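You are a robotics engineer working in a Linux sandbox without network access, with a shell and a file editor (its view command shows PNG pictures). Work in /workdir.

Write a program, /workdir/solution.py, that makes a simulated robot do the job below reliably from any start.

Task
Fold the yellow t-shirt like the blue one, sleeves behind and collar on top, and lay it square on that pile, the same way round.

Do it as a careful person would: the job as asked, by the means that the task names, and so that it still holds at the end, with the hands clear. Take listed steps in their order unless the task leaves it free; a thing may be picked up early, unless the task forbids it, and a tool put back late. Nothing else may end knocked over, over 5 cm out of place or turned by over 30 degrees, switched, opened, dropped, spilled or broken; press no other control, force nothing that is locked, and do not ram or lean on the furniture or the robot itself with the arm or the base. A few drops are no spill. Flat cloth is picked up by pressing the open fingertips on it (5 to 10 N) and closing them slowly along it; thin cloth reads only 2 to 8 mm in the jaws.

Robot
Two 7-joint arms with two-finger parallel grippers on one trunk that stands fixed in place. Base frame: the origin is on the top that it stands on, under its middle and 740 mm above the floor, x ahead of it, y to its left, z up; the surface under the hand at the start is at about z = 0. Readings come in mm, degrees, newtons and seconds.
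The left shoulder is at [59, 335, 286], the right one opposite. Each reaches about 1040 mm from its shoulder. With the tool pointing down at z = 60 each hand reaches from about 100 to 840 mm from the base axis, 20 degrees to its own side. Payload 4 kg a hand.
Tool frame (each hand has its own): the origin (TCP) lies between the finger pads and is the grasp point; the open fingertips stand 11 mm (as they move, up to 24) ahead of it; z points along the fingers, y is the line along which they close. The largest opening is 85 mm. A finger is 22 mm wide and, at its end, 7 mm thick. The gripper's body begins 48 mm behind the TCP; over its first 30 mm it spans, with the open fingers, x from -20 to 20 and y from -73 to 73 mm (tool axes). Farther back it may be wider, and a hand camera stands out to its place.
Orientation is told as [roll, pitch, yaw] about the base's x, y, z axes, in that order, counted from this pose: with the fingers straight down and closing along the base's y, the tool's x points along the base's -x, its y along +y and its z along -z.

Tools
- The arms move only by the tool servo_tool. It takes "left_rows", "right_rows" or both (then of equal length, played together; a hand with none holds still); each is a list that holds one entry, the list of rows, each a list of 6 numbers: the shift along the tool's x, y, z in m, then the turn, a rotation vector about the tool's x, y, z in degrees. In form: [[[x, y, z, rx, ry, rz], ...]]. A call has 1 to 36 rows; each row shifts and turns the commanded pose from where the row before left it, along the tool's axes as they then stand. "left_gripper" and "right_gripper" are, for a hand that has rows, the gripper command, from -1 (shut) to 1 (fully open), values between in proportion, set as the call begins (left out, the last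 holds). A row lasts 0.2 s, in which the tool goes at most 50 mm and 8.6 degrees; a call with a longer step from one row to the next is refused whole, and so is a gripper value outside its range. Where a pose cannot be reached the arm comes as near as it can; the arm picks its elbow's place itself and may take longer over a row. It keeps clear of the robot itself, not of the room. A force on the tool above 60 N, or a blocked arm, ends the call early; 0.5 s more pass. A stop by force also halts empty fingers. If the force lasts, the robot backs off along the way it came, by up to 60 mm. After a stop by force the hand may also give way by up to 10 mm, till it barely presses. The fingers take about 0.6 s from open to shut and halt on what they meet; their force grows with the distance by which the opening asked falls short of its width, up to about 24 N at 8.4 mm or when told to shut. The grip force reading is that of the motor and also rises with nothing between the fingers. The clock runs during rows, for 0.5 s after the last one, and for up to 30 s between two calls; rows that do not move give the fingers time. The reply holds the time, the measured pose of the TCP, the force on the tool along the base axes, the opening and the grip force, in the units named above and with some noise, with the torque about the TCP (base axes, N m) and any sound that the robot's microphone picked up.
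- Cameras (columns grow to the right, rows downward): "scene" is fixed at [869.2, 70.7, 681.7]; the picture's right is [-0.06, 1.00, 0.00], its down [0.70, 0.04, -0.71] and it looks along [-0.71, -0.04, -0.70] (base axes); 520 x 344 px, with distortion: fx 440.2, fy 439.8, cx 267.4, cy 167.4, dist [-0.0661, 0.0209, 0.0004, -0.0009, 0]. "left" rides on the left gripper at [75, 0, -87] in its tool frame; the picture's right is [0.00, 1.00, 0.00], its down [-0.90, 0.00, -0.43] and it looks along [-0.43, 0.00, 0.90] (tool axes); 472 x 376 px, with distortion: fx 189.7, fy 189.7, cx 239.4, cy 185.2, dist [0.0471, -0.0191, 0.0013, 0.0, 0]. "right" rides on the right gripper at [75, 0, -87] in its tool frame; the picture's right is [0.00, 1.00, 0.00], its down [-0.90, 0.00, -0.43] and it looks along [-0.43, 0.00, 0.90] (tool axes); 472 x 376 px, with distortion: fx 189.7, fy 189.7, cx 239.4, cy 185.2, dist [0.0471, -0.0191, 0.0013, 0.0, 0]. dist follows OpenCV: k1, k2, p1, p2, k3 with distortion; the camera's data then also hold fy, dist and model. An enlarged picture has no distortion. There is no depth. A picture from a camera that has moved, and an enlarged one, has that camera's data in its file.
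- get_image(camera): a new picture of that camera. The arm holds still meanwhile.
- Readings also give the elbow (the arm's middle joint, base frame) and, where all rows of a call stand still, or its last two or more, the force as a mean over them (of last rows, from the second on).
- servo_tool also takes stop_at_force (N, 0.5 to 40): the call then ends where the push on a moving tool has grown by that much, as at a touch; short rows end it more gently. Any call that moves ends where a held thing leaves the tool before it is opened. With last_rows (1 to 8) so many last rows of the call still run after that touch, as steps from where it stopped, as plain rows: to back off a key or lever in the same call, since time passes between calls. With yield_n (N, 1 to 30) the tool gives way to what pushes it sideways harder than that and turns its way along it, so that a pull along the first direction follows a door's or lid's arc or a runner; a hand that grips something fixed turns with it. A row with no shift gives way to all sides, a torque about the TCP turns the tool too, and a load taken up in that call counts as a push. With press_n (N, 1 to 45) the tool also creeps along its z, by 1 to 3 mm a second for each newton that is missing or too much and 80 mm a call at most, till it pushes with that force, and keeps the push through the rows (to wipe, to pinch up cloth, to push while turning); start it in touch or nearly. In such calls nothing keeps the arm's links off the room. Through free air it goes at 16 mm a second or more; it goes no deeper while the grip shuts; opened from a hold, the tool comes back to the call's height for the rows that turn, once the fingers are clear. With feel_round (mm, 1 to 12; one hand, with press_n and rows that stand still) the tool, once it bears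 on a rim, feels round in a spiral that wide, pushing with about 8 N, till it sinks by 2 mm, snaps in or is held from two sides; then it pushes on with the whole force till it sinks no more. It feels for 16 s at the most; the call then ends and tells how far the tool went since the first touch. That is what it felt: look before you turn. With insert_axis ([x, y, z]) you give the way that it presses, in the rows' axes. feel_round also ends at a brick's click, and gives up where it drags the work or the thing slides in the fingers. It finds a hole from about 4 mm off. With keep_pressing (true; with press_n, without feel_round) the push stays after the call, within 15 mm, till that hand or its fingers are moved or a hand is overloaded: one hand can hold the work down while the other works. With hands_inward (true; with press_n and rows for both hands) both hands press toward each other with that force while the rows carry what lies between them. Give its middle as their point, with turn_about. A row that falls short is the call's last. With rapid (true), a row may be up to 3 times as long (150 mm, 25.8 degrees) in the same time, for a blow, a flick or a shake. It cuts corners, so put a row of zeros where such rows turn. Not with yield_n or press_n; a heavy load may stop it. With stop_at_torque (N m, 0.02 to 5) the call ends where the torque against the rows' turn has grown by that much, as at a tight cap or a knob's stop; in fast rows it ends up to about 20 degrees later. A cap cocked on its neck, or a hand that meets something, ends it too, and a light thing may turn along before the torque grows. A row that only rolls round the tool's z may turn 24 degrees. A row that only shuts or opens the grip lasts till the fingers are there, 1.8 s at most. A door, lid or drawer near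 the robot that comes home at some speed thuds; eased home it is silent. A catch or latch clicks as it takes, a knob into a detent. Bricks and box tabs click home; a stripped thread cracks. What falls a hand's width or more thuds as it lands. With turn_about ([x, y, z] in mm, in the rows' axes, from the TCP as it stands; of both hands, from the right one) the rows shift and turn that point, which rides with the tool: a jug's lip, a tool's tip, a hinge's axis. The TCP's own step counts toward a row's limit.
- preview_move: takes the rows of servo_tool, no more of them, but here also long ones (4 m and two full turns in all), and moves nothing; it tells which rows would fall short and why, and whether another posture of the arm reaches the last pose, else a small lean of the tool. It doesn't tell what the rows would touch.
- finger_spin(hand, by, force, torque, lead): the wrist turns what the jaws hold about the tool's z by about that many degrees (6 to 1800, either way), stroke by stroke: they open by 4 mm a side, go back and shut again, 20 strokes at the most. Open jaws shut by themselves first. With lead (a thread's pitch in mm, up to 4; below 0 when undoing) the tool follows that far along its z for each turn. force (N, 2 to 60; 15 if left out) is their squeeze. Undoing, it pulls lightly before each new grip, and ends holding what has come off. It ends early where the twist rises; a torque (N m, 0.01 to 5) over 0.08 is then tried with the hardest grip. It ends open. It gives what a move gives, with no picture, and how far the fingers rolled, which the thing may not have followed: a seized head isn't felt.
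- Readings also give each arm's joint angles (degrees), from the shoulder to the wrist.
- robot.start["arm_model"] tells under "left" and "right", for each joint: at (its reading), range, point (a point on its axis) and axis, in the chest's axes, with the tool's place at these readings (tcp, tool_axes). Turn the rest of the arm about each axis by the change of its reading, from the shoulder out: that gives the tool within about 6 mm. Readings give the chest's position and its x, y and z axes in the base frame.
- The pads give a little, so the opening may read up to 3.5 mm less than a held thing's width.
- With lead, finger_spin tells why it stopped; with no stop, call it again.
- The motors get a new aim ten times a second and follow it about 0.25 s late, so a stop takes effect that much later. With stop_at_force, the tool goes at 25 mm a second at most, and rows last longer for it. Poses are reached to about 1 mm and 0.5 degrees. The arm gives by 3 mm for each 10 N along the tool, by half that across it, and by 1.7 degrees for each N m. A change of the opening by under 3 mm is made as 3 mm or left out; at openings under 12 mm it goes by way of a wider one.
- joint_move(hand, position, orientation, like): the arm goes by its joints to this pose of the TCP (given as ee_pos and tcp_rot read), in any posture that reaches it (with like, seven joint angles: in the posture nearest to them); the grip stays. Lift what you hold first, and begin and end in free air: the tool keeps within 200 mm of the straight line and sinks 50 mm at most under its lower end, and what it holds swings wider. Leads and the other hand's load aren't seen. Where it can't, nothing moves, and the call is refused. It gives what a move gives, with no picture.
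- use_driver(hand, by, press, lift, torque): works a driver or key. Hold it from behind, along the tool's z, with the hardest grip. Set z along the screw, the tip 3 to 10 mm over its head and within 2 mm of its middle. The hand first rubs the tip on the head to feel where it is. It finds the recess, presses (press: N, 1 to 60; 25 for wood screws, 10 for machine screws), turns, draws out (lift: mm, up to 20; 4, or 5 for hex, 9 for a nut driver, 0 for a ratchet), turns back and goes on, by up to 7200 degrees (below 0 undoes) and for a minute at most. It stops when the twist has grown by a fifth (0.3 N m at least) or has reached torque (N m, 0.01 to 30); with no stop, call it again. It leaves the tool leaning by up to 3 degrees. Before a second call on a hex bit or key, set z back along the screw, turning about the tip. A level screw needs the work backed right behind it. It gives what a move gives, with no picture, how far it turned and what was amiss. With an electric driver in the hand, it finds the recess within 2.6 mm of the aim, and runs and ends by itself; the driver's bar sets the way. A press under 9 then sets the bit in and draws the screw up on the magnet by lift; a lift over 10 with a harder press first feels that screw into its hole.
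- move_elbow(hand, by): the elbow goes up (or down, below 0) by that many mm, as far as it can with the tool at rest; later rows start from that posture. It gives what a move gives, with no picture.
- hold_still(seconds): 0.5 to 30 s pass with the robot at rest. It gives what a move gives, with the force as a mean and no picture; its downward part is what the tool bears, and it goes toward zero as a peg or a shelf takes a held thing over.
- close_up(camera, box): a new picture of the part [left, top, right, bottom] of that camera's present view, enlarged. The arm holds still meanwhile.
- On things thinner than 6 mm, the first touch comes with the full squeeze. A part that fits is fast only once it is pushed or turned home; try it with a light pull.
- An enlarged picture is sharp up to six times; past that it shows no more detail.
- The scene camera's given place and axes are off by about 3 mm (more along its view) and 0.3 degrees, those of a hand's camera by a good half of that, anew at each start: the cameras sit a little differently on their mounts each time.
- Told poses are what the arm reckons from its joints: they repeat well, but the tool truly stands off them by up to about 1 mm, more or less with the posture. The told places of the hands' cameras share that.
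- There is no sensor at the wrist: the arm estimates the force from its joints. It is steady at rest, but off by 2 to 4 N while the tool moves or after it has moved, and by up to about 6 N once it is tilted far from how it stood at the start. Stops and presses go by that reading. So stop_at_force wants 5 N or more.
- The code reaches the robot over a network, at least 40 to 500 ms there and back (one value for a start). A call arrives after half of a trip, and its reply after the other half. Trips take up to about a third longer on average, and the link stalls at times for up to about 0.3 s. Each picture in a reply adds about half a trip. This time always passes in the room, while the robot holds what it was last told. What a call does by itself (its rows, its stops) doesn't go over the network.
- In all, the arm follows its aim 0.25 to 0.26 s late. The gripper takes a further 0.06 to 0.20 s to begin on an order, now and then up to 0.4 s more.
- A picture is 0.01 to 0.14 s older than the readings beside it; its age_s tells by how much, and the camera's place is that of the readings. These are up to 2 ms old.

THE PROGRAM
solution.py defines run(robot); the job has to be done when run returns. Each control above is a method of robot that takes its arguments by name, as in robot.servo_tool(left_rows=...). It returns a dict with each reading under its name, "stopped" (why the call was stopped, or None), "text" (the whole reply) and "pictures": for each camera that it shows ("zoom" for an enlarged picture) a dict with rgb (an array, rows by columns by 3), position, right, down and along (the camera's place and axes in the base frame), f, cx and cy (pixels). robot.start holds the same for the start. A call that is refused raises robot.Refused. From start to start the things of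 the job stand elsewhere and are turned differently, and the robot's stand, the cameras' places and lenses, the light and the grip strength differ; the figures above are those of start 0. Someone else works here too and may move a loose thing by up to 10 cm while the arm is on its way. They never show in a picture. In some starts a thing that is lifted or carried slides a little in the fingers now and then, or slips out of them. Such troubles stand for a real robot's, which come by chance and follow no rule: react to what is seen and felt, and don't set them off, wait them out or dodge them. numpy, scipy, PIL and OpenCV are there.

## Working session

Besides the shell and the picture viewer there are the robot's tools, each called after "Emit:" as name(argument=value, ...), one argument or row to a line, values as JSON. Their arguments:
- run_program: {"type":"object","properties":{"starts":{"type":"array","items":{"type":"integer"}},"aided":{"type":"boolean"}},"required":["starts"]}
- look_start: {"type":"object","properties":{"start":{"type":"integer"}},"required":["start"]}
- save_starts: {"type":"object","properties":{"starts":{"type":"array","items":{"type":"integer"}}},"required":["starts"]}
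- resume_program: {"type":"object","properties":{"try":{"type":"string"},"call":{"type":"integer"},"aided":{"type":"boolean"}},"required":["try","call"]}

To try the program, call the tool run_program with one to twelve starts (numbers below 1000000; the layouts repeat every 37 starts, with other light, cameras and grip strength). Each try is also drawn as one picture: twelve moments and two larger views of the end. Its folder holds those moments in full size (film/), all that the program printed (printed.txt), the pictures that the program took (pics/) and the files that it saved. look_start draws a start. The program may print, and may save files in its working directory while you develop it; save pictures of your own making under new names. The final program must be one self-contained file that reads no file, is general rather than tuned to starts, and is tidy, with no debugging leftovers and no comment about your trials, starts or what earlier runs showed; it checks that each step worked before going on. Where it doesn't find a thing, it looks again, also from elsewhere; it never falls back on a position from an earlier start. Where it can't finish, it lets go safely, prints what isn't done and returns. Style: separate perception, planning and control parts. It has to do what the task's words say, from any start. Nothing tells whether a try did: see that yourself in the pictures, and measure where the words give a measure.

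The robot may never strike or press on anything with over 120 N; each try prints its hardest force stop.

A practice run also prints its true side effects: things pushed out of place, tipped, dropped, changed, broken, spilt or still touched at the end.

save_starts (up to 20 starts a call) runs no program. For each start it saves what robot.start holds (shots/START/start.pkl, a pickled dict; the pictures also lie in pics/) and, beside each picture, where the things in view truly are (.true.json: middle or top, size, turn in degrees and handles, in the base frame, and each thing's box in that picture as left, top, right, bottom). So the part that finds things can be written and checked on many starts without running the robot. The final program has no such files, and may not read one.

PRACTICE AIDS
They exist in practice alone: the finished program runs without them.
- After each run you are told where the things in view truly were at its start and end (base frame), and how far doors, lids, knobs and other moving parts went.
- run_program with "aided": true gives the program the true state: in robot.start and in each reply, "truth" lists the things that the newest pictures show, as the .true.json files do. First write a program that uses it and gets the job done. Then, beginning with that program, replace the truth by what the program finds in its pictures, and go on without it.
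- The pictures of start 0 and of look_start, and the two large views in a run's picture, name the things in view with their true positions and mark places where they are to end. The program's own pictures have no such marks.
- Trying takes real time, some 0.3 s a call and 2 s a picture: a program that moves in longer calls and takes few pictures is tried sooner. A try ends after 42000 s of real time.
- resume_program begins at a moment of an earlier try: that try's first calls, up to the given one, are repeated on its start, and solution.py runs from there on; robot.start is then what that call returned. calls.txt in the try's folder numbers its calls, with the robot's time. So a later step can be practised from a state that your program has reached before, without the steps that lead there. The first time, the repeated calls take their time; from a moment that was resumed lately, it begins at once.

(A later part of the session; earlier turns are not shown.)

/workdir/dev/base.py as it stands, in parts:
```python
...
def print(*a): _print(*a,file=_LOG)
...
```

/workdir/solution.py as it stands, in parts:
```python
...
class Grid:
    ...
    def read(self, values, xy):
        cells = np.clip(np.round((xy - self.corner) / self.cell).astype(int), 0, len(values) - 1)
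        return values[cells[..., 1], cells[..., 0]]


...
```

```bash
cd /workdir && cat src/35_choose.py src/40_arms.py
```

```text
# ================================================================ planning: where to work

@dataclass
class Choice:
    """A move with its plan, the frame in which it leaves the shirt, and a cost that counts later moves too."""
    cost: float = np.inf
    move: Move = None
    plan: Plan = None
    frame: Frame = None

    @property
    def feasible(self):
        return self.move is not None and self.plan.cost <= FEASIBLE


def alike(frame, other):
    return distance(frame.origin, other.origin) / 60 + abs(nearest_turn(frame.angle - other.angle, 0)) / 18 < 1


class Workplace:
    """The table and the pile on it: where the shirt has room, and how to get it there."""

    def __init__(self, table, pile):
        self.table, self.shunned = table, []
        self.grid, self.coarse = Grid((350, 0), 850, 4.0), Grid((350, 0), 850, 16.0)
        self.to_edge = self.depth(self.grid.fill(table))
        spots = np.concatenate([self.coarse.points, np.zeros(self.coarse.points.shape[:2] + (4,))], -1)
        self.effort = [np.minimum(strain(hand, spots) / 25, 6) ** 1.5 for hand in HANDS]
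        self.arrange(pile)

    def arrange(self, pile):
        """Plan the work round the pile."""
        things = self.grid.fill(pile.world(PILE_CORNERS * 1.03))
        for foot, radius in FEET:
            things |= length(self.grid.points - foot)[..., 0] < radius
        self.pile, self.to_things = pile, self.depth(~things)
        self.folding_frames = self.find_folding_frames()

    def shun(self, frame):
        """Make a frame in which something went wrong, and those like it, a worse choice."""
        self.shunned.append(frame)
        self.folding_frames = by_cost((cost + 6 * alike(frame, other), other) for cost, other in self.folding_frames)

    def depth(self, mask):
        inside, outside = (cv2.distanceTransform(m.astype(np.uint8), cv2.DIST_L2, 5) for m in (mask, ~mask))
        return (inside - outside) * self.grid.cell

    def cloth_cost(self, points):
        """For cloth that only has to lie there; the last but one axis counts the points."""
        return (crowding(self.grid.read(self.to_edge, points).min(-1) + 20, 45)
                + crowding(self.grid.read(self.to_things, points).min(-1) + 5, 30))

    def pinch_cost(self, points):
        """For cloth that has to be pinched there."""
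        return (crowding(self.grid.read(self.to_edge, points).min(-1) - 15, 35)
                + crowding(self.grid.read(self.to_things, points).min(-1) - 22, 30))

    def finger_cost(self, move):
        """How near the fingers come to the pile where they pinch and let go on the table; endless if they would touch it."""
        ends = np.vstack([move.tracks[:, 0], move.tracks[:, -1]])
        if move.sweep is not None:
            ends = np.vstack([ends, move.tracks[:, -1] + np.r_[move.sweep, 0, 0, 0, 0]])
        ends = ends[ends[:, 2] < PILE_HEIGHT - 8]
        closing = left_of(direction(ends[:, 3])) * (move.opening / 2 + 8)
        fingers = np.vstack([ends[:, :2] + closing * side for side in (-1, 0, 1)])
        gap = length(np.maximum(abs(self.pile.local(fingers)) - PILE_SIZE / 2, 0)).min() - 18
        return crowding(gap, 14) if gap > 0 else np.inf

    def cheapest(self, options, limit=np.inf):
        """The best of some (cost, move, frame), with the arms' effort added."""
        best = Choice()
        for cost, move, frame in by_cost((cost + self.finger_cost(move), move, frame) for cost, move, frame in options):
            if cost + 1 >= min(best.cost, limit):
                break
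            plan = move.plan()
            if cost + plan.rating < best.cost:
                best = Choice(cost + plan.rating, move, plan, frame)
        return best

    def reach_cost(self, one, other):
        """A quick guess of how hard two hands reach these places."""
        left, right = self.effort
        read = self.coarse.read
        return np.minimum(read(left, one) + read(right, other), read(left, other) + read(right, one))

    def frames(self, lying, pinched, pairs, count, angle_cost):
        """Some (cost, frame) in which a pattern has room; the best, and not too much alike."""
        x, y, angle = (a.ravel() for a in np.meshgrid(np.arange(150, 700, 12.0), np.arange(-420, 421, 12.0),
                                                      np.arange(0, 360, 5.0)))
        centres = np.stack([x, y], -1)
        roomy = np.minimum(self.grid.read(self.to_edge, centres), self.grid.read(self.to_things, centres)) > 90
        centres, angle = centres[roomy], angle[roomy]
        v = direction(angle)
        origins = centres - v * lying[:, 1].mean()

        def place(uv):
            return origins[:, None] + left_of(v)[:, None] * uv[:, :1] + v[:, None] * uv[:, 1:]

        room = self.cloth_cost(place(lying)) + self.pinch_cost(place(pinched))
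        cost = (room + angle_cost(angle) + length(centres - (400, 0))[:, 0] / 400
                + sum(self.reach_cost(*np.moveaxis(place(pair), 1, 0)) for pair in pairs) / len(pairs))
        found = []
        while len(found) < count and cost.size and cost.min() < 60:
            i = cost.argmin()
            found.append((room[i], Frame(origins[i], angle[i])))
            cost[length(centres - centres[i])[:, 0] / 50 + abs((angle - angle[i] + 180) % 360 - 180) / 18 < 1] = np.inf
        return found

    def find_folding_frames(self):
        """Some (cost, frame) in which the shirt can be laid, folded and taken to the pile, the best first."""
        pinched = mirrored([(222, 110), (148, 427), (148, 465)])
        pairs = [pinched[:2], pinched[3:5], mirrored([(67, 437)]), mirrored([(68, 210)]), mirrored([(67, 40)])]
        rated = []
        for cost, frame in self.frames(dense(PATTERN, 35), pinched, pairs, 40, lambda angle: np.maximum(
                abs((angle - self.pile.angle) % 360 - 180) - 110, 0) / 10):
            limit = min([known for known, _ in rated], default=np.inf) + 12
            for move in (half_fold(frame), side_fold(frame, 1), side_fold(frame, -1)):
                if cost < limit:
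                    cost += move.plan().rating
            if cost < limit:
                lay = tracks_of(drape(frame.moved(0, -OVERRUN), frame.angle, HEM_HALF, BODY_LENGTH, BODY_LENGTH))
                cost += plan_tracks(lay, np.arange(4) == 3).rating
            if cost < limit:
                rated.append((cost + min(self.choose_carry(frame, self.pile).cost, 70), frame))
        return by_cost(rated)

    def rest_frames(self, half, hem, count, sideways):
        """Some (cost, frame) for a short lay that leaves the hem at this v.

        Either hand reaches either corner of a hem that points at the robot; sideways says how much that is worth.
        """
        body = dense(np.array([(-170, -30), (170, -30), (170, SHORT_RUN), (-170, SHORT_RUN)]), 35)
        hands = mirrored([(half, SHORT_RUN)])
        pinched = np.vstack([mirrored([(155, hem - 25), (155, hem + 25)]), hands * (0.95, 1.1)])
        pairs = [mirrored([(half, 0)]), hands, mirrored([(155, hem)])]
        frames = self.frames(body, pinched, pairs, count, lambda angle: sideways * direction(angle)[:, 0] ** 2)
        return by_cost((cost + 6 * sum(alike(frame, other) for other in self.shunned), frame) for cost, frame in frames)

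    def choose_spread(self, tips):
        angle = bearing(tips[0] - tips[1]) - 90
        return self.cheapest((cost + 2 * frame.v[0] ** 2, spread_out(tips, frame, end_angle), frame)
                             for cost, frame in self.rest_frames(SLEEVE_HALF, 0, 24, 2)
                             for end_angle in turns_to(frame.angle, angle, 180))

    def choose_pull(self, point, height, inward):
        return self.cheapest((cost, pull_out(point, height, inward, frame), frame)
                             for cost, frame in self.rest_frames(HEM_HALF, 0, 6, 0))

    def choose_flat_lay(self, corners, inward, face_up, limit=np.inf):
        """The lay that leaves the shirt face down, ready to be folded."""
        rolls = ((0, 0),) if face_up else ((0, 380), (2, 310), (7, 0))
        return self.cheapest(((cost + extra, hem_lay(corners, inward, frame, end_angle, BODY_LENGTH, roll), frame)
                              for cost, frame in self.folding_frames[:6] for extra, roll in rolls
                              for end_angle in turns_to(frame.angle + (0 if face_up else 180), bearing(inward))), limit)

    def choose_rest(self, corners, inward, face_up, limit):
        """The short lay, if any is under the limit, after which a flat lay is easy; and which face is then up."""
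        best, best_face = Choice(limit), face_up
        least = self.folding_frames[0][0]
        for cost, frame in self.rest_frames(HEM_HALF, SHORT_RUN, 30, 4):
            for turned in (False, True):
                rest = self.cheapest(((cost, hem_lay(corners, inward, frame, end_angle, SHORT_RUN), frame) for end_angle in
                                      turns_to(frame.angle + (0 if turned else 180), bearing(inward))), best.cost - least)
                if rest.cost + least < min(best.cost, least + 50):
                    hem = frame.world(mirrored([(HEM_HALF + 4, SHORT_RUN + 10)]))
                    rest.cost += self.choose_flat_lay(hem, -frame.v, face_up != turned, best.cost - rest.cost).cost
                    if rest.cost < best.cost:
                        best, best_face = rest, face_up != turned
            if best.cost < least + 8:
                break
        return best, best_face

    def choose_hem_lay(self, corners, inward, face_up, may_rest):
        """The next lay by the hem and, if it is a short one, whether it leaves the shirt face up."""
        flat = self.choose_flat_lay(corners, inward, face_up)
        if flat.cost > self.folding_frames[0][0] + (8 if may_rest else 25):
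            rest, face = self.choose_rest(corners, inward, face_up, flat.cost - 4)
            if rest.move:
                return rest, face
        return flat, None

    def choose_side_fold(self, outline, frame, side):
        """The fold of one side; near the pile or the table's edge, the hands pinch further in from the tips."""
        sleeve, corner = side_points(outline, frame, side)
        sleeves = [sleeve - (shift, 0) for shift in (0, 15, 30, 45) if not shift or sleeve[0] - shift > 175]
        corners = [corner - shift for shift in ((0, 0), (12, 4), (0, 25))]
        return self.cheapest(
            (distance(one, sleeve) / 15 + distance(other, corner) / 8
             + crowding(self.grid.read(self.to_edge, frame.world(np.array([one, other]) * (side, 1))).min() - 10, 20),
             side_fold(frame, side, one, other), frame) for one in sleeves for other in corners)

    def choose_half_fold(self, frame, *hem):
        return self.cheapest([(0, half_fold(frame, *hem), frame)])

    def choose_carry(self, frame, pile, fold=FOLDED_LENGTH, half=68.0, bite=19.0):
        manners = ((0, -11, 0, 45), (1, 9, 35, 45), (2, -11, 0, 20), (4, 19, 30, 25), (6, -11, -20, 0))
        return self.cheapest((cost, carry(frame, fold, half, bite, pile, *manner), pile) for cost, *manner in manners)

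    def single_pinches(self, outline):
        """Some (point, height) at which one hand may pinch the cloth, on the table or on the pile."""
        tips = [inset_point(outline, tip, 17) for tip in find_tips(outline)[0]]
        grid = Grid(middle(outline), 300, 10.0)
        inner = grid.points[spread(grid.fill(outline), -1)]
        on_pile = sorted(inner[(abs(self.pile.local(inner)) < PILE_SIZE / 2 - 25).all(-1)][::7],
                         key=lambda point: self.pile.local(point)[1])
        free = sorted((point for point in (*tips, *inner[::25]) if self.pinch_cost(point[None]) < 5),
                      key=lambda point: -distance(point, middle(outline)))
        return [(point, PILE_HEIGHT - 3) for point in on_pile[:6]] + [(point, 0) for point in free[:6]]


# ================================================================ control: the arms

TOOL_AT_REST = np.diag([-1.0, 1.0, -1.0])
RELEASE_OPENING = 28.0


class Stuck(Exception):
    """A move that could not be made."""


def tool_frame(pose):
    """The TCP's place and the tool's rotation matrix."""
    axes = np.stack(tool_axes(pose), -1)
    return pose[:3] - axes[:, 2] * FINGER, axes


class Arms:
    """Moves the hands by poses and keeps the last readings."""

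    def __init__(self, robot):
        self.robot, self.reply = robot, robot.start
        self.aim = {hand: self.pose(hand) for hand in HANDS}

    def call(self, tool, **arguments):
        self.reply = getattr(self.robot, tool)(**arguments)
        return self.reply["stopped"]

    def joints(self, hand):
        return np.array(self.reply[hand + "_joint angles"]) * JOINT_SIGN[hand]

    def width(self, hand):
        return self.reply[hand + "_width"]

    def grip_force(self, hand):
        return self.reply[hand + "_grasp_force"]

    def force(self, hand):
        return np.array(self.reply[hand + "_ft_force"])

    def pose(self, hand, heading=0.0):
        """The measured pose, its heading counted within half a turn of the given one."""
        axes = Rotation.from_euler("xyz", self.reply[hand + "_tcp_rot"], degrees=True).as_matrix() @ TOOL_AT_REST
        lean = unit(axes[:2, 2]) * np.degrees(np.arccos(np.clip(-axes[2, 2], -1, 1)))
        upright = Rotation.from_rotvec([-lean[1], lean[0], 0], degrees=True).apply(axes[:, 0])
        tip = np.array(self.reply[hand + "_ee_pos"]) + axes[:, 2] * FINGER
        return np.array([*tip, nearest_turn(bearing(upright), heading), *lean])

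    def glide(self, poses, stride=45.0, opening=None, **options):
        """Lead the hands together through their poses, by at most stride per row. Tells what stopped them."""
        hands = list(poses)
        corners = np.array([[self.aim[hand], *poses[hand]] for hand in hands])
        legs = np.diff(corners, axis=1)
        turn = 7.0 if options else 13.0
        counts = np.maximum(length(legs[..., :3]) / stride, length(legs[..., 3:]) / turn).max(0)[:, 0]
        course = np.concatenate([corners[:, :1]] + [
            dodge(corners[:, i, None] + legs[:, i, None] * (np.arange(1, n + 1) / n)[:, None])
            for i, n in enumerate(np.maximum(np.ceil(counts), 1).astype(int))], 1)
        for first in range(0, course.shape[1] - 1, 36):
            arguments = dict(options) or {"rapid": True}
            for hand, part in zip(hands, course[:, first:first + 37]):
                frames = [tool_frame(pose) for pose in part]
                arguments[hand + "_rows"] = [[
                    [*(axes.T @ (next_place - place) / 1000).tolist(),
                     *Rotation.from_matrix(axes.T @ next_axes).as_rotvec(degrees=True).tolist()]
                    for (place, axes), (next_place, next_axes) in zip(frames, frames[1:])]]
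                if opening is not None:
                    arguments[hand + "_gripper"] = opening / 42.5 - 1
            stopped = self.call("servo_tool", **arguments)
            for hand, part in zip(hands, course[:, first:first + 37]):
                measured = self.pose(hand, part[-1, 3])
                astray = distance(measured[:3], part[-1, :3]) > 12
                stopped = stopped or ("fell short" if astray and not options else None)
                self.aim[hand] = measured if stopped or "press_n" in options else part[-1]
            if stopped:
                return stopped
        return None

    def swing(self, hand, pose, joints):
        """Move one arm by its joints. Tells whether it arrived."""
        place, axes = tool_frame(pose)
        if abs(joints - self.joints(hand)).max() > 8 or distance(self.aim[hand][:3], pose[:3]) > 3:
            orientation = Rotation.from_matrix(axes @ TOOL_AT_REST).as_euler("xyz", degrees=True)
            try:
                self.call("joint_move", hand=hand, position=place.tolist(), orientation=orientation.tolist(),
                          like=(joints * JOINT_SIGN[hand]).tolist())
            except self.robot.Refused:
                return False
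            self.aim[hand] = self.pose(hand)
        self.aim[hand][3] = nearest_turn(self.aim[hand][3], pose[3])
        return distance(self.aim[hand][:3], pose[:3]) < 10

    def travel(self, poses, joints=()):
        """Bring the hands to their poses one after the other; a hand without one is parked."""
        poses = {**PARK, **poses}
        goal = {hand: joints[hand] if hand in joints else joints_for(hand, poses[hand]) for hand in HANDS}
        share = np.linspace(0, 1, 12)[1:, None]
        swept = {hand: balls(hand, self.joints(hand) * (1 - share) + goal[hand] * share) for hand in HANDS}

        def risk(order):
            one, other = order
            return max(pair_cost(swept[one], balls(other, self.joints(other))).max(),
                       pair_cost(swept[other], balls(one, goal[one])).max())

        order = min((HANDS, HANDS[::-1]), key=risk)
        if risk(order) < 3 and all(self.swing(hand, poses[hand], goal[hand]) for hand in order):
            return
        for hands in (order, order[::-1]):
            for hand in (*hands, hands[0]):
                self.swing(hand, PARK[hand], joints_for(hand, PARK[hand]))
            if all(self.swing(hand, poses[hand], goal[hand]) for hand in hands):
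                return
        raise Stuck("the arms found no way to their next places")

    def lift_off(self, hands):
        """Open the hands where they are and lift them, each as far as it can."""
        self.glide({hand: [self.aim[hand] + (0, 0, rise, 0, 0, 0) for rise in (1, 3, 6, 20)] for hand in hands},
                   opening=RELEASE_OPENING)
        for hand in hands:
            above = self.aim[hand] * (1, 1, 0, 1, 1, 1) + (0, 0, max(self.aim[hand][2], 180), 0, 0, 0)
            if self.glide({hand: [above]}, 70):
                self.glide({hand: [above + np.r_[50 * unit((350, 0) - above[:2]), 0, 0, 0, 0]]}, 70)

    def withdraw(self):
        """Let go of anything that is held, and park the hands."""
        try:
            low = [hand for hand in HANDS if self.width(hand) < 15 or self.aim[hand][2] < 120]
            if low:
                self.lift_off(low)
            self.travel({})
        except (Stuck, self.robot.Refused):
            print("The arms could not be parked.")

    def picture(self, camera):
        picture = self.robot.get_image(camera=camera)["pictures"][camera]
        return picture if camera == "scene" else dict(picture, free_rows=0.545 * len(picture["rgb"]))

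    def close_up(self, hand, points):
        """An enlarged picture, by the hand's camera, of the part that holds these points."""
        whole = self.picture(hand)
        size = np.array(whole["rgb"].shape[1::-1])
        pixels = np.clip(np.stack(project(whole, points), -1), 0, size)
        extent = size * np.clip((np.ptp(pixels, axis=0) / size).max(), 0.2, 1)
        corner = np.clip((pixels.min(0) + pixels.max(0) - extent) / 2, 0, size - extent)
        box = [int(v) for v in (*corner, *(corner + extent))]
        part = self.robot.close_up(camera=hand, box=box)["pictures"]["zoom"]
        rows = len(part["rgb"])
        return dict(part, free_rows=min(rows, (whole["free_rows"] - corner[1]) / extent[1] * rows))

    def look_down(self, centre, radius, height=0.0, choice=0):
        """An enlarged picture of a disc from above; choice 1 takes it with the second best hand."""
        hand, pose = viewpoints(np.array([*centre, height]), max(2.15 * radius, 430))[choice]
        self.travel({hand: pose})
        return self.close_up(hand, at_height(centre + radius * direction(np.arange(0, 360, 20)), height))
```

```bash
cd /workdir && cat src/50_job.py; cat dev/tail.py; cat dev/mk.sh; cat dev/t_plan.py
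```

```text
# ================================================================ control: handling the cloth

class Hands:
    """Carries out planned moves with the cloth, and checks by sight and touch that they take."""

    def __init__(self, arms, workplace):
        self.arms, self.workplace = arms, workplace
        self.baulked = False  # the last move was given up because the cloth or the pile seemed to have been moved
        self.blocked = False  # it was given up because an arm could not follow it

    def take(self, move, plan, outline, height):
        """Go to the cloth and pinch it. Tells whether every hand holds it."""
        arms, work = self.arms, self.workplace
        arms.travel({hand: poses[0] for hand, poses in plan.poses.items()}, plan.joints)
        self.blocked = False
        self.baulked = not self.baulked and not all(
            lies_as_before(arms.picture(hand), poses[PINCH, :2], outline, height, work.table, work.pile)
            for hand, poses in plan.poses.items())
        if self.baulked:
            return False
        for deeper in (0, 1.5):
            if arms.glide(plan.part(1, PINCH), 70, move.opening) or not self.pinch(
                    {hand: poses[PINCH] - np.r_[0, 0, deeper, 0, 0, 0] for hand, poses in plan.poses.items()}, move.opening):
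                break
            if self.holding(plan.poses, THINNEST if deeper else move.thickness):
                return True
            arms.glide({hand: [arms.aim[hand] + (0, 0, rise, 0, 0, 0) for rise in (2, 4, 6)] for hand in plan.poses},
                       opening=move.opening)
        arms.glide(plan.part(0, 1), 70)
        return False

    def pinch(self, poses, opening):
        """Press the open fingertips on the cloth and close them, easing up as they lengthen. Tells whether they got down."""
        arms = self.arms
        if len(poses) == 1:
            # A single hand may meet the pile or thick cloth, so it feels its way down.
            if arms.glide({hand: [pose] for hand, pose in poses.items()}, 15, stop_at_force=12):
                poses = {hand: arms.aim[hand] for hand in poses}
        elif arms.glide({hand: [pose] for hand, pose in poses.items()}, 15):
            return False
        rises = np.array([-0.5, -1, -0.5, 0, 0.5]) + (opening - 34) / 6 * np.array([0.5, 1, 1, 1, 1])
        thick = {hand: 0.3 * max(arms.force(hand)[2] - 10, 0) for hand in poses}
        arms.glide({hand: [pose + (0, 0, rise + thick[hand], 0, 0, 0) for rise in rises] for hand, pose in poses.items()},
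                   opening=0, rapid=False)
        return True

    def holding(self, hands, thickness=THINNEST):
        return all(thickness < self.arms.width(hand) < 20 for hand in hands)

    def lead(self, move, plan, first, last):
        """Carry the cloth along a part of the plan. Tells whether it is still held; if not, it has been put down."""
        arms = self.arms
        stopped = arms.glide(plan.part(first, last), move.stride)
        if not stopped and self.holding(plan.poses):
            return True
        print("A move was broken off:", stopped or "the cloth left the fingers")
        self.blocked = self.holding(plan.poses)
        reached = PINCH + np.argmin(sum(length(poses[PINCH:last, :3] - arms.aim[hand][:3])
                                        for hand, poses in plan.poses.items()))
        if move.opens_out and not self.holding(plan.poses):
            arms.glide({hand: poses[min(reached + 1, len(poses) + RELEASE - 1):RELEASE]
                        for hand, poses in plan.poses.items()}, move.stride)
        else:
            arms.glide({hand: [*poses[reached:PINCH:-1], poses[PINCH] + (0, 0, 15, 0, 0, 0)]
                        for hand, poses in plan.poses.items()}, move.stride)
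        arms.lift_off(plan.poses)
        return False

    def let_go(self, plan):
        if self.arms.glide(plan.part(RELEASE), 75, RELEASE_OPENING):
            self.arms.lift_off(plan.poses)

    def perform(self, choice, outline, height=3.0):
        """Tells whether the move was made to its end."""
        move, plan = choice.move, choice.plan
        if not choice.feasible or not self.take(move, plan, outline, height):
            return False
        if not self.lead(move, plan, PINCH + 1, RELEASE):
            return False
        self.let_go(plan)
        return True

    def spread(self, choice, outline):
        """Like perform, but the hands move apart only till the cloth is taut, and less far if their hold is weak."""
        arms, move, plan = self.arms, choice.move, choice.plan
        stretch = RELEASE - 4
        if not self.take(move, plan, outline, 10) or not self.lead(move, plan, PINCH + 1, stretch):
            return False
        narrow, wide = (distance(*move.tracks[:, step, :2]) for step in (-5, -4))
        weak = min(arms.grip_force(hand) for hand in plan.poses) < 15
        share = max((wide - 55 * weak - narrow) / (wide - narrow), 0.1)
        taut = arms.glide({hand: [poses[stretch - 1] * (1 - share) + poses[stretch] * share]
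                           for hand, poses in plan.poses.items()}, stop_at_force=5)
        if taut or weak:
            half = distance(*(arms.aim[hand][:2] for hand in plan.poses)) / 2 - (6 if taut else 0)
            lay = short_lay(choice.frame, move.tracks[0, -1, 3] - 90, half)
            narrower = Move(tracks_of(lay[:1] + lay)).plan({hand: (arms.aim[hand], arms.joints(hand)) for hand in plan.poses})
            plan.poses = {hand: np.vstack([poses[:stretch], narrower.poses[hand][1:]]) for hand, poses in plan.poses.items()}
        if not self.lead(move, plan, stretch, RELEASE):
            return False
        self.let_go(plan)
        return True


# ================================================================ control: the job

# Poses of the left hand, mirrored for the right one, from which the table is surveyed: from ahead, then the sides.
SURVEYS = np.array([(310, 170, 540, 0, 20, 0), (270, 230, 500, 0, 26, 0), (150, 500, 520, 90, 0, 20)], float)


class Setback(Exception):
    """The shirt does not lie as the next step needs it."""


class Job:
    def __init__(self, arms):
        self.arms = arms
        self.hands = self.table = self.workplace = None
        self.place = None  # where the shirt is thought to be
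        self.leeway = 1.0  # grows with each new beginning

    # ---- looking

    def survey(self, pose):
        self.arms.travel({"left": pose, "right": pose * (1, -1, 1, -1, 1, -1)})
        return [self.arms.picture(camera) for camera in (*HANDS, "scene")]

    def search(self, colour, known=None, pictures=None):
        """Places where cloth of this colour may be, looking from further viewpoints as long as more are asked for."""
        if known is not None:
            yield known
        for pose in SURVEYS:
            yield from find_patches(pictures or self.survey(pose), colour, self.table if colour == "yellow" else None)[:3]
            pictures = None

    def look_at_pile(self, place, choice=0, radius=210):
        return see_pile(self.arms.look_down(place, radius, PILE_HEIGHT, choice), place, radius)

    def find_pile(self, known=None, pictures=None):
        for choice in (0, 1):
            for place in self.search("blue", known, pictures):
                pile = self.look_at_pile(place, choice)
                if pile and distance(pile.origin, place) > 45:
                    pile = self.look_at_pile(pile.origin, choice) or pile
                if pile:
                    return pile
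        raise Stuck("the pile of folded shirts is not to be seen")

    def check_pile(self):
        """Look at the pile again; if it has been moved, plan the work anew."""
        known = self.workplace.pile
        pile = self.look_at_pile(known.origin) or self.look_at_pile(known.origin, 1, 290) or known
        if abs(known.local(pile.world(PILE_CORNERS)) - PILE_CORNERS).max() > 20:
            pile = self.look_at_pile(pile.origin) or pile
            self.workplace.arrange(pile)
        return pile

    def look_round(self):
        pictures = self.survey(SURVEYS[0])
        pile = self.find_pile(pictures=pictures)
        self.table = find_table(pictures[:2], pile.world(PILE_CORNERS))
        if self.table is None:
            self.table = find_table(self.survey(SURVEYS[1])[:2], pile.world(PILE_CORNERS))
        if self.table is None:
            raise Stuck("the table's edges are not to be seen")
        self.workplace = Workplace(self.table, pile)
        self.hands = Hands(self.arms, self.workplace)
        self.place = next(self.search("yellow", pictures=pictures), None)

    def look_at_shirt(self, radius, height=3.0):
        if self.hands.baulked:
            self.check_pile()
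        for place in self.search("yellow", self.place):
            shirt = None
            for choice in (0, 0, 1):
                picture = self.arms.look_down(place, radius, height, choice)
                shirt = see_shirt(picture, place, radius, height, self.table if height < PILE_HEIGHT else None) or shirt
                if shirt is None or shirt.whole:
                    break
                place, size = cv2.minEnclosingCircle(shirt.outline.astype(np.float32))
                place, radius = np.array(place), min(size + 70, 340)
            if shirt:
                self.place = middle(shirt.outline)
                return shirt
        raise Stuck("the yellow shirt is not to be seen")

    def fits(self, shirt, frame, sides):
        """The shirt's frame, if it lies face down as it should with these sides folded."""
        frame, flaw = fit_pattern(shirt.outline, sides, frame)
        return frame if flaw < self.leeway and shirt.print_area < 150 else None

    # ---- laying the shirt flat

    def spread_by(self, shirt, pairs):
        """Lift the shirt by one of these pairs of tips and put it down more open. Tells where the hands let go, or None."""
        work = self.workplace
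        choices = (work.choose_spread(tips) for tips in [pair for pair in pairs if work.pinch_cost(pair) < 5][:4])
        choice = next((choice for choice in choices if choice.feasible and choice.cost < 40), None)
        if choice is None or not self.hands.spread(choice, shirt.outline):
            if choice and self.hands.blocked:
                work.shun(choice.frame)
            return [] if choice and self.hands.baulked else None
        self.place = choice.frame.world((0, SHORT_RUN / 2))
        return [self.arms.aim[hand][:2] for hand in HANDS]

    def pull_open(self, shirt, turn):
        """Lift the shirt by one point, so that its folds fall out, and put it down. Tells where the hand let go."""
        pinches = self.workplace.single_pinches(shirt.outline)
        for point, height in pinches[turn % 3:] + pinches[:turn % 3]:
            choice = self.workplace.choose_pull(point, height, unit(middle(shirt.outline) - point))
            if choice.feasible:
                if not self.hands.perform(choice, shirt.outline, height + 10):
                    return [] if height < PILE_HEIGHT / 2 else None
                self.place = choice.frame.world((0, SHORT_RUN / 2))
                return [self.arms.aim[hand][:2] for hand in choice.plan.poses]
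        raise Stuck("the shirt lies where no hand can pinch it")

    def can_fold(self, shirt, frame):
        work = self.workplace
        folds = [work.choose_side_fold(shirt.outline, frame, side) for side in (-1, 1)] + [work.choose_half_fold(frame)]
        return all(choice.feasible and choice.plan.cost < FEASIBLE - 1 for choice in folds)

    def lay_flat(self, tangled):
        """Bring the shirt to lie flat and face down where it can be folded. Tells its frame and how it looks."""
        work = self.workplace
        expected, hidden_face, face_up, lays, misfits, shakes = None, None, False, 0, 0, 0
        held = None if tangled else []
        for turn in range(24):
            shirt = self.look_at_shirt(325 if turn else 220)
            frame = expected and self.fits(shirt, expected, ())
            # Turning the shirt over may roll its edges under; it is then laid once more.
            if frame and not (face_up and body_width(shirt.outline, frame) < BODY_WIDTH + 2):
                if self.can_fold(shirt, frame):
                    return frame, shirt
                work.shun(expected)
            elif expected and not frame:
                self.leeway, misfits = self.leeway + 0.05, misfits + 1
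            hem, choice = find_hem(shirt.outline), Choice()
            pairs = tip_pairs(shirt.outline, held or [])
            if hem and (misfits > 1 or lays > 4):
                # A pleat may be caught at the hem; it falls out while the shirt hangs by its sleeves.
                pairs = [pair for pair in pairs if cKDTree(hem[0]).query(pair)[0].min() > 80]
            elif hem and work.pinch_cost(hem[0] + hem[1] * 4) < 9:
                face_up = shirt.print_area > 150 or bool(hidden_face)
                choice, face = work.choose_hem_lay(*hem, face_up, hidden_face is None)
            expected, hidden_face = None, None
            if choice.feasible:
                lays, held = lays + 1, []
                if self.hands.perform(choice, shirt.outline):
                    hidden_face, expected = face, choice.frame if face is None else None
                    self.place = choice.frame.world((0, BODY_LENGTH * 0.45 if expected else SHORT_RUN / 2))
                elif self.hands.blocked:
                    work.shun(choice.frame)
            else:
                shakes, lays, misfits = shakes + 1, 0, 0
                held = self.pull_open(shirt, turn) if held is None or shakes % 7 == 0 else self.spread_by(shirt, pairs)
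        raise Stuck("the shirt would not lie flat")

    # ---- folding

    def fold(self, frame, shirt, sides):
        """Make the next fold on the shirt whose sides are folded so far. Tells its frame."""
        for _ in range(3):
            shirt = shirt or self.look_at_shirt(315 if len(sides) < 2 else 275, 3 + 3 * len(sides))
            frame = self.fits(shirt, frame, sides)
            if frame is None:
                raise Setback("a fold came out crooked")
            if len(sides) < 2:
                choice = self.workplace.choose_side_fold(shirt.outline, frame, -1 if sides else 1)
            else:
                choice = self.workplace.choose_half_fold(frame, *hem_of_strip(shirt.outline, frame))
            if not choice.feasible:
                self.workplace.shun(frame)
                break
            if self.hands.perform(choice, shirt.outline):
                return frame
            shirt = None
        raise Setback("a fold could not be made")

    def fold_up(self, tangled):
        frame, shirt = self.lay_flat(tangled)
        for sides in ((), (1,), (1, -1)):
            frame, shirt = self.fold(frame, shirt, sides), None
        self.place = frame.world((0, FOLDED_LENGTH / 2))
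        return frame

    # ---- piling

    def look_at_folded(self, frame, face_up):
        """The folded shirt, a frame at its middle that is turned like the given one, and its size."""
        shirt = self.look_at_shirt(190, 15 + PILE_HEIGHT * face_up)
        found, size, flaw = see_folded(shirt.outline, frame)
        if flaw > (1 if face_up else self.leeway + 0.2):
            raise Setback("the folded shirt is not square")
        aside, along = found.local(shirt.print_place)
        if (shirt.print_area > 150) != face_up or face_up and (abs(aside) > 35 or along < 0):
            raise Setback("the folded shirt is not the right way round")
        return shirt, found, size

    def put_on_pile(self, frame):
        """Turn the folded shirt over on to the pile. Tells the pile's frame."""
        for _ in range(3):
            pile = self.check_pile()
            shirt, frame, size = self.look_at_folded(frame, False)
            choice = self.workplace.choose_carry(frame.moved(0, -size[1] / 2), pile, size[1], size[0] / 2 - 22)
            if not choice.feasible:
                self.workplace.shun(frame.moved(0, -size[1] / 2))
                break
            if self.hands.perform(choice, shirt.outline, 15):
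                self.place = pile.origin
                return pile
        raise Setback("the folded shirt could not be carried to the pile")

    def inspect(self, pile):
        shirt, frame, size = self.look_at_folded(pile, True)
        if len(shirt.blue) > 300 or abs(pile.local(frame.world(CORNERS * size)) - PILE_CORNERS).max() > 25:
            raise Setback("the folded shirt does not lie square on the pile")

    def do(self):
        self.look_round()
        for beginning in range(4):
            try:
                return self.inspect(self.put_on_pile(self.fold_up(beginning > 0)))
            except Setback as setback:
                print("Beginning again:", setback)
                self.leeway += 0.15
                self.check_pile()
        raise Stuck("the shirt would not fold neatly")


def run(robot):
    arms = Arms(robot)
    try:
        Job(arms).do()
        print("The yellow shirt lies folded on the pile.")
    except (Stuck, robot.Refused) as trouble:
        print("Not done: the yellow shirt is not folded and square on the pile, because", trouble)
    arms.withdraw()


# ---------------- development only: logging and recording
import time as _t, pickle as _pk
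_LOG=open('log.txt','w',buffering=1)
def log(*a): print(*a,file=_LOG)
_np=[0]
LIMIT=globals().get("LIMIT",480)
class SystemExit_(Exception): pass
def _thing(truth,n): return next((t for t in truth or [] if n in t['name']),None)
class _Spy:
    def __init__(s,r): s._r=r; s.n=0; s.start=r.start; s.Refused=r.Refused; s.truth=r.start.get('truth')
    def __getattr__(s,name):
        f=getattr(s._r,name)
        def g(**k):
            t=_t.time()
            try: o=f(**k)
            except s.Refused as e: log('  REFUSED',name,k.get('hand'),str(e)[:160]); raise
            s.n+=1
            if o.get('truth'): s.truth=o['truth']
            if name in('get_image','close_up'):
                y=_thing(o.get('truth'),'yellow'); b=_thing(o.get('truth'),'blue')
                if name=='get_image': log('#',s.n,'pic',k['camera'],y and {q:y[q] for q in('top_z','lies_open','own_corners','neck')},b and (b['centre'],b['yaw']))
            elif 'left_ee_pos' in o:
                hs=[h for h in HANDS if h+'_rows' in k or k.get('hand')==h]
                log('#',s.n,name[:5],'%.0fs'%(_t.time()-t),'t',o['clock'],'STOP '+str(o['stopped'])[:60] if o['stopped'] else '',*[f"{h[0]}{np.round(o[h+'_ee_pos']).astype(int).tolist()} F{o[h+'_ft_force']} w{o[h+'_width']} g{o[h+'_grasp_force']:.0f}" for h in hs],*[str(v)[:200] for q,v in o.items() if 'reach' in q or 'short' in q])
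                if o['clock']>LIMIT+s.start['clock']: raise SystemExit_('dev limit')
            return o
        return g
def keep(name,obj):
    _np[0]+=1; _pk.dump(obj,open('k%02d_%s.pkl'%(_np[0],name),'wb'))
_run=run
def run(robot):
    global SPY
    SPY=_Spy(robot); t=_t.time()
    try: _run(SPY)
    except SystemExit_ as e: print(e)
    finally: log('END real %.0f s'%(_t.time()-t))
def _wrap(owner,name,after):
    g=globals() if owner is None else None
    f=g[name] if g else getattr(owner,name)
    def w(*a,**k):
        t=_t.time(); r=f(*a,**k)
        try: after(r,_t.time()-t,*a,**k)
        except Exception as e: log('  logerr',name,repr(e))
        return r
    g.__setitem__(name,w) if g else setattr(owner,name,w)
def _F(f): return f and '(%.0f,%.0f,%.1f)'%(*f.origin,f.angle)
def _C(c): return 'cost %.1f plan %.1f %s'%(c.cost,c.plan.cost if c.plan else -1,_F(c.frame))
if 'Job' in globals():
    def _ls(r,t,p,c,rad,h=3.,table=None):
        keep('look',dict(p=p,c=c,r=rad,h=h,table=table,truth=SPY.truth)); log('  SHIRT k%02d'%_np[0],r and (int(area(r.outline)),bool(r.whole),int(r.print_area),len(r.blue)))
    _wrap(None,'see_shirt',_ls)
    _wrap(None,'see_pile',lambda r,t,*a:log('  PILE',_F(r)))
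    _wrap(None,'find_table',lambda r,t,*a:log('  TABLE',r is not None and r.round().astype(int).tolist()))
    _wrap(None,'find_hem',lambda r,t,*a:log('  HEM',r and r[0].round().tolist()))
    _wrap(None,'match',lambda r,t,*a:log('  MATCH',_F(r[0]),'%.1f %.1f'%(np.percentile(r[2],80),r[2].max()),r[1][r[2].argmax()].round()))
    _wrap(None,'fit_pattern',lambda r,t,*a:log('  flaw %.2f'%r[1]))
    _wrap(None,'side_points',lambda r,t,*a:log('  SIDE',np.round(r).tolist()))
    _wrap(None,'hem_of_strip',lambda r,t,*a:log('  STRIP',np.round(r)))
    _wrap(None,'see_folded',lambda r,t,*a:log('  FOLDED',_F(r[0]),np.round(r[1]),'flaw %.2f'%r[2],'rel',a[1].local(r[0].origin).round(1)))
    _wrap(None,'lies_as_before',lambda r,t,*a:r or (keep('hover',a[:5]+((a[5].origin,a[5].angle),)),log('  MOVED? k%02d'%_np[0])))
    _wrap(Workplace,'find_folding_frames',lambda r,t,*a:log('  FRAMES %.0fs'%t,[('%.1f'%c,_F(f)) for c,f in r[:3]]))
    _wrap(Workplace,'choose_spread',lambda r,t,*a:log('== SPREAD',a[1].round().tolist(),_C(r)))
    _wrap(Workplace,'choose_pull',lambda r,t,*a:log('== PULL',a[1].round().tolist(),_C(r)))
    _wrap(Workplace,'choose_hem_lay',lambda r,t,*a:log('== HEMLAY %.0fs'%t,'up',a[3],_C(r[0]),'rest',r[1],'roll',r[0].move and int(distance(*r[0].move.tracks[:,[0,3],:2].mean(0)))))
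    _take=Hands.take
    def _tk(s,m,p,*a): log('== take cost %.1f'%p.cost,{h:np.round(q[PINCH]).astype(int).tolist() for h,q in p.poses.items()}); return _take(s,m,p,*a)
    Hands.take=_tk
#!/bin/bash
# mk.sh [extra files...]: dev build
cd /workdir; cat src/*.py "$@" dev/tail.py > solution.py
import sys,pickle,time
exec(''.join(open('src/'+f).read() for f in('00_head.py','10_see.py','20_arm.py','30_moves.py','35_choose.py')))
LL=pickle.load(open('tmp/layouts.pkl','rb')); tiles=[]
for n in map(int,sys.argv[1:]):
    L=LL[n]; t=time.time(); W=Workplace(L['table'],Frame(*L['pile'])); R=W.folding_frames; T=[time.time()-t]
    im=np.zeros((260,200,3),'u1'); c=lambda q:np.round((np.asarray(q)-(-100,-650))/5).astype(int)
    cv2.fillPoly(im,[c(L['table'])],(60,60,60)); cv2.fillPoly(im,[c(W.pile.world(PILE_CORNERS))],(200,100,0))
    for f,r in FEET: cv2.circle(im,tuple(c(f).tolist()),r//5,(255,255,255),-1)
    cv2.fillPoly(im,[c(L['outline'])],(0,120,120))
    tips=tip_pairs(L['outline'])[0]; t=time.time(); S=W.choose_spread(tips); T.append(time.time()-t)
    box=np.array([(-158,0),(158,0),(158,280),(-158,280)])
    cv2.polylines(im,[c(S.frame.world(box))],True,(0,0,255),1)
    msg='%d F %.1f %s %d | tips %.1f S %.1f/%.1f %d'%(n,R[0][0],R[0][1].origin.round(),R[0][1].angle,W.pinch_cost(tips),S.cost,S.plan.cost,S.frame.angle)
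    hem=S.frame.world(mirrored([(150,10)]))
    for up in (True,False):
        t=time.time(); D=W.choose_flat_lay(hem,S.frame.v,up); msg+=' | %s D %.1f/%.1f'%('up' if up else 'dn',D.cost-R[0][0],D.plan.cost)+('' if up else ' r%d'%distance(*D.move.tracks[:,[0,3],:2].mean(0)))
        if D.cost>R[0][0]+8:
            G,f=W.choose_rest(hem,S.frame.v,up,D.cost-4)
            if G.move: msg+=' G %.1f/%.1f %d'%(G.cost-R[0][0],G.plan.cost,G.frame.angle); cv2.polylines(im,[c(G.frame.world(box))],True,(0,255,0),1)
        T.append(time.time()-t)
    cv2.polylines(im,[c(R[0][1].world(PATTERN))],True,(0,255,255),1)
    print(msg,np.round(T).astype(int),flush=True)
    cv2.putText(im,str(n),(2,14),0,.5,(255,255,255)); tiles.append(im)
while len(tiles)%9: tiles.append(tiles[0]*0)
cv2.imwrite('tmp/m%s.jpg'%sys.argv[1],np.vstack([np.hstack(tiles[i:i+9]) for i in range(0,len(tiles),9)]))
```

```bash
cd /workdir && (OMP_NUM_THREADS=1 python3 dev/t_plan.py 13 32 19 2 5 > tmp/tp1.txt 2>&1 & OMP_NUM_THREADS=1 python3 dev/t_plan.py 11 12 14 35 4 > tmp/tp2.txt 2>&1; wait); cat tmp/tp1.txt tmp/tp2.txt; cat dev/sum.py; cat dev/l650.py
```

```text
13 F 3.8 [ 391. -153.] 120 | tips 0.0 S 0.6/1.3 290 | up D 9.3/6.1 | dn D 0.6/1.5 r376 [7 1 2 0]
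32 F 2.3 [ 356. -215.] 100 | tips 0.0 S 0.1/0.7 275 | up D 1.8/2.5 | dn D 0.8/1.7 r375 [9 1 1 0]
19 F 13.9 [422. 443.] 230 | tips 0.0 S 4.6/3.1 210 | up D 6.2/5.0 | dn D 22.5/6.1 r266 G 7.4/1.8 40 [5 2 0 4]
2 F 7.7 [ 487. -147.] 160 | tips 0.0 S 0.3/0.9 260 | up D 3.7/3.8 | dn D 3.1/3.5 r375 [7 1 0 0]
5 F 6.6 [ 410. -347.] 130 | tips 0.0 S 1.5/1.9 55 | up D 4.8/3.0 | dn D 2.7/3.3 r376 [6 1 0 0]
11 F 7.3 [ 487. -147.] 160 | tips 0.0 S 0.7/1.5 100 | up D 3.0/3.5 | dn D 3.3/3.6 r375 [9 2 0 0]
12 F 3.4 [ 351. -211.] 105 | tips 0.0 S 0.5/1.1 70 | up D 4.0/2.9 | dn D 0.1/0.7 r376 [7 3 1 0]
14 F 5.7 [ 381. -205.] 110 | tips 2.9 S 0.8/1.8 270 | up D 0.1/0.5 | dn D 0.7/1.6 r376 [21  1  0  0]
35 F 57.4 [31. 64.] 40 | tips 0.0 S 28.5/6.8 315 | up D 78.9/9.9 G 30.8/2.2 305 | dn D 26.7/8.9 r282 G 22.4/2.2 305 [ 7  2 10  8]
4 F 77.2 [ 415. -165.] 120 | tips 0.0 S 3.1/2.4 155 | up D 0.5/1.4 | dn D 15.3/5.5 r57 G 1.2/0.9 290 [18  2  0  5]
"""sum.py RUN_PREFIX: short summary per start, and montage of the last two looks"""
import sys,re,glob,pickle,numpy as np,cv2
exec(open('src/00_head.py').read()+open('src/10_see.py').read())
tiles=[]
for d in sorted(glob.glob('runs/%s_start*'%sys.argv[1])):
    L=open(d+'/log.txt').read(); s=d.split('start')[1]
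    steps=''.join({'SPREAD':'S','HEMLAY':'H','PULL':'P','SIDE':'s','STRIP':'h','FOLDED':'F','MOVED':'m'}[m] for m in re.findall(r'^(?:==| ) (SPREAD|HEMLAY|PULL|SIDE|STRIP|FOLDED|MOVED)',L,re.M))
    F=re.findall(r'FOLDED \([^,]*,[^,]*,([^)]*)\) \[(.*?)\] flaw (\S+) rel \[(.*?)\]',L); P=re.findall(r'PILE \(.*,(.*)\)',L)
    print(s,'L%d'%(int(s)%37),steps,'flaws',' '.join(re.findall(r'^  flaw (\S+)',L,re.M)[-3:]),'|',*['%s f%s'%('x'.join(z.replace('.','').split()),f) for a,z,f,r in F[-2:]],F and '('+','.join(F[-1][3].split())+') %.1f'%((float(F[-1][0])-float(P[-1] if P[-1] else 0)+180)%360-180),re.findall(r'END real (\d+)',L))
    ks=sorted(glob.glob(d+'/k*_look.pkl')); on=[k for k in ks if pickle.load(open(k,'rb'))['h']>40]
    if on:
        k=pickle.load(open(on[-1],'rb')); B=[t for t in k['truth'] or [] if 'blue' in t['name']]
        p=re.findall(r'PILE \((.*),(.*),(.*)\)',L)[-1]; Pf=Frame(np.array(p[:2],float),float(p[2]))
        g=Grid((0,0),1,1); u,v=np.meshgrid(np.arange(-150,150,1.),np.arange(-160,160,1.)); g.points=Pf.world(np.stack([u,v],-1))
        rgb,_=g.sample(k['p'],57); im=np.ascontiguousarray(np.clip(rgb*215/np.percentile(rgb,98),0,255).astype('u1')[...,::-1])
        cv2.rectangle(im,(150-94,160-118),(150+94,160+110),(255,0,0),1); cv2.putText(im,s,(2,14),0,.5,(255,255,255)); tiles.append(im)
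if tiles:
    n=min(len(tiles),6)
    while len(tiles)%n: tiles.append(tiles[0]*0)
    cv2.imwrite('tmp/a.png',np.vstack([np.hstack(tiles[i:i+n]) for i in range(0,len(tiles),n)]))
LIMIT=650
```

```bash
cd /workdir && cp -r src src_bak4 && dev/mk.sh && python3 -c "import ast;ast.parse(open('solution.py').read())" && python3 -c "print([2220+l for l in (2,5,11,12,13,14,16,19,21,32,0,3)], 2220%37)"; ls runs | sed 's/_start/ /' | awk '$1>=21{a[$1]=a[$1]" "($2%37)} END{for(k in a) print k":"a[k]}' | sort
```

```text
[2222, 2225, 2231, 2232, 2233, 2234, 2236, 2239, 2241, 2252, 2220, 2223] 0
021: 0 3 6 9
022: 0 1 2 5 7 11 14 15 22 28 31 34
023: 28
024: 28
025: 28
026: 3 6 10 12 13 15 16 19 21 23 33 34
027: 33
028: 8 9 17 18 20 24 25 26 27 29 30 32
029: 27
030: 27
031: 27
032: 27
033: 1 7 13 15 17 19 22 24 31 32 33 36
```

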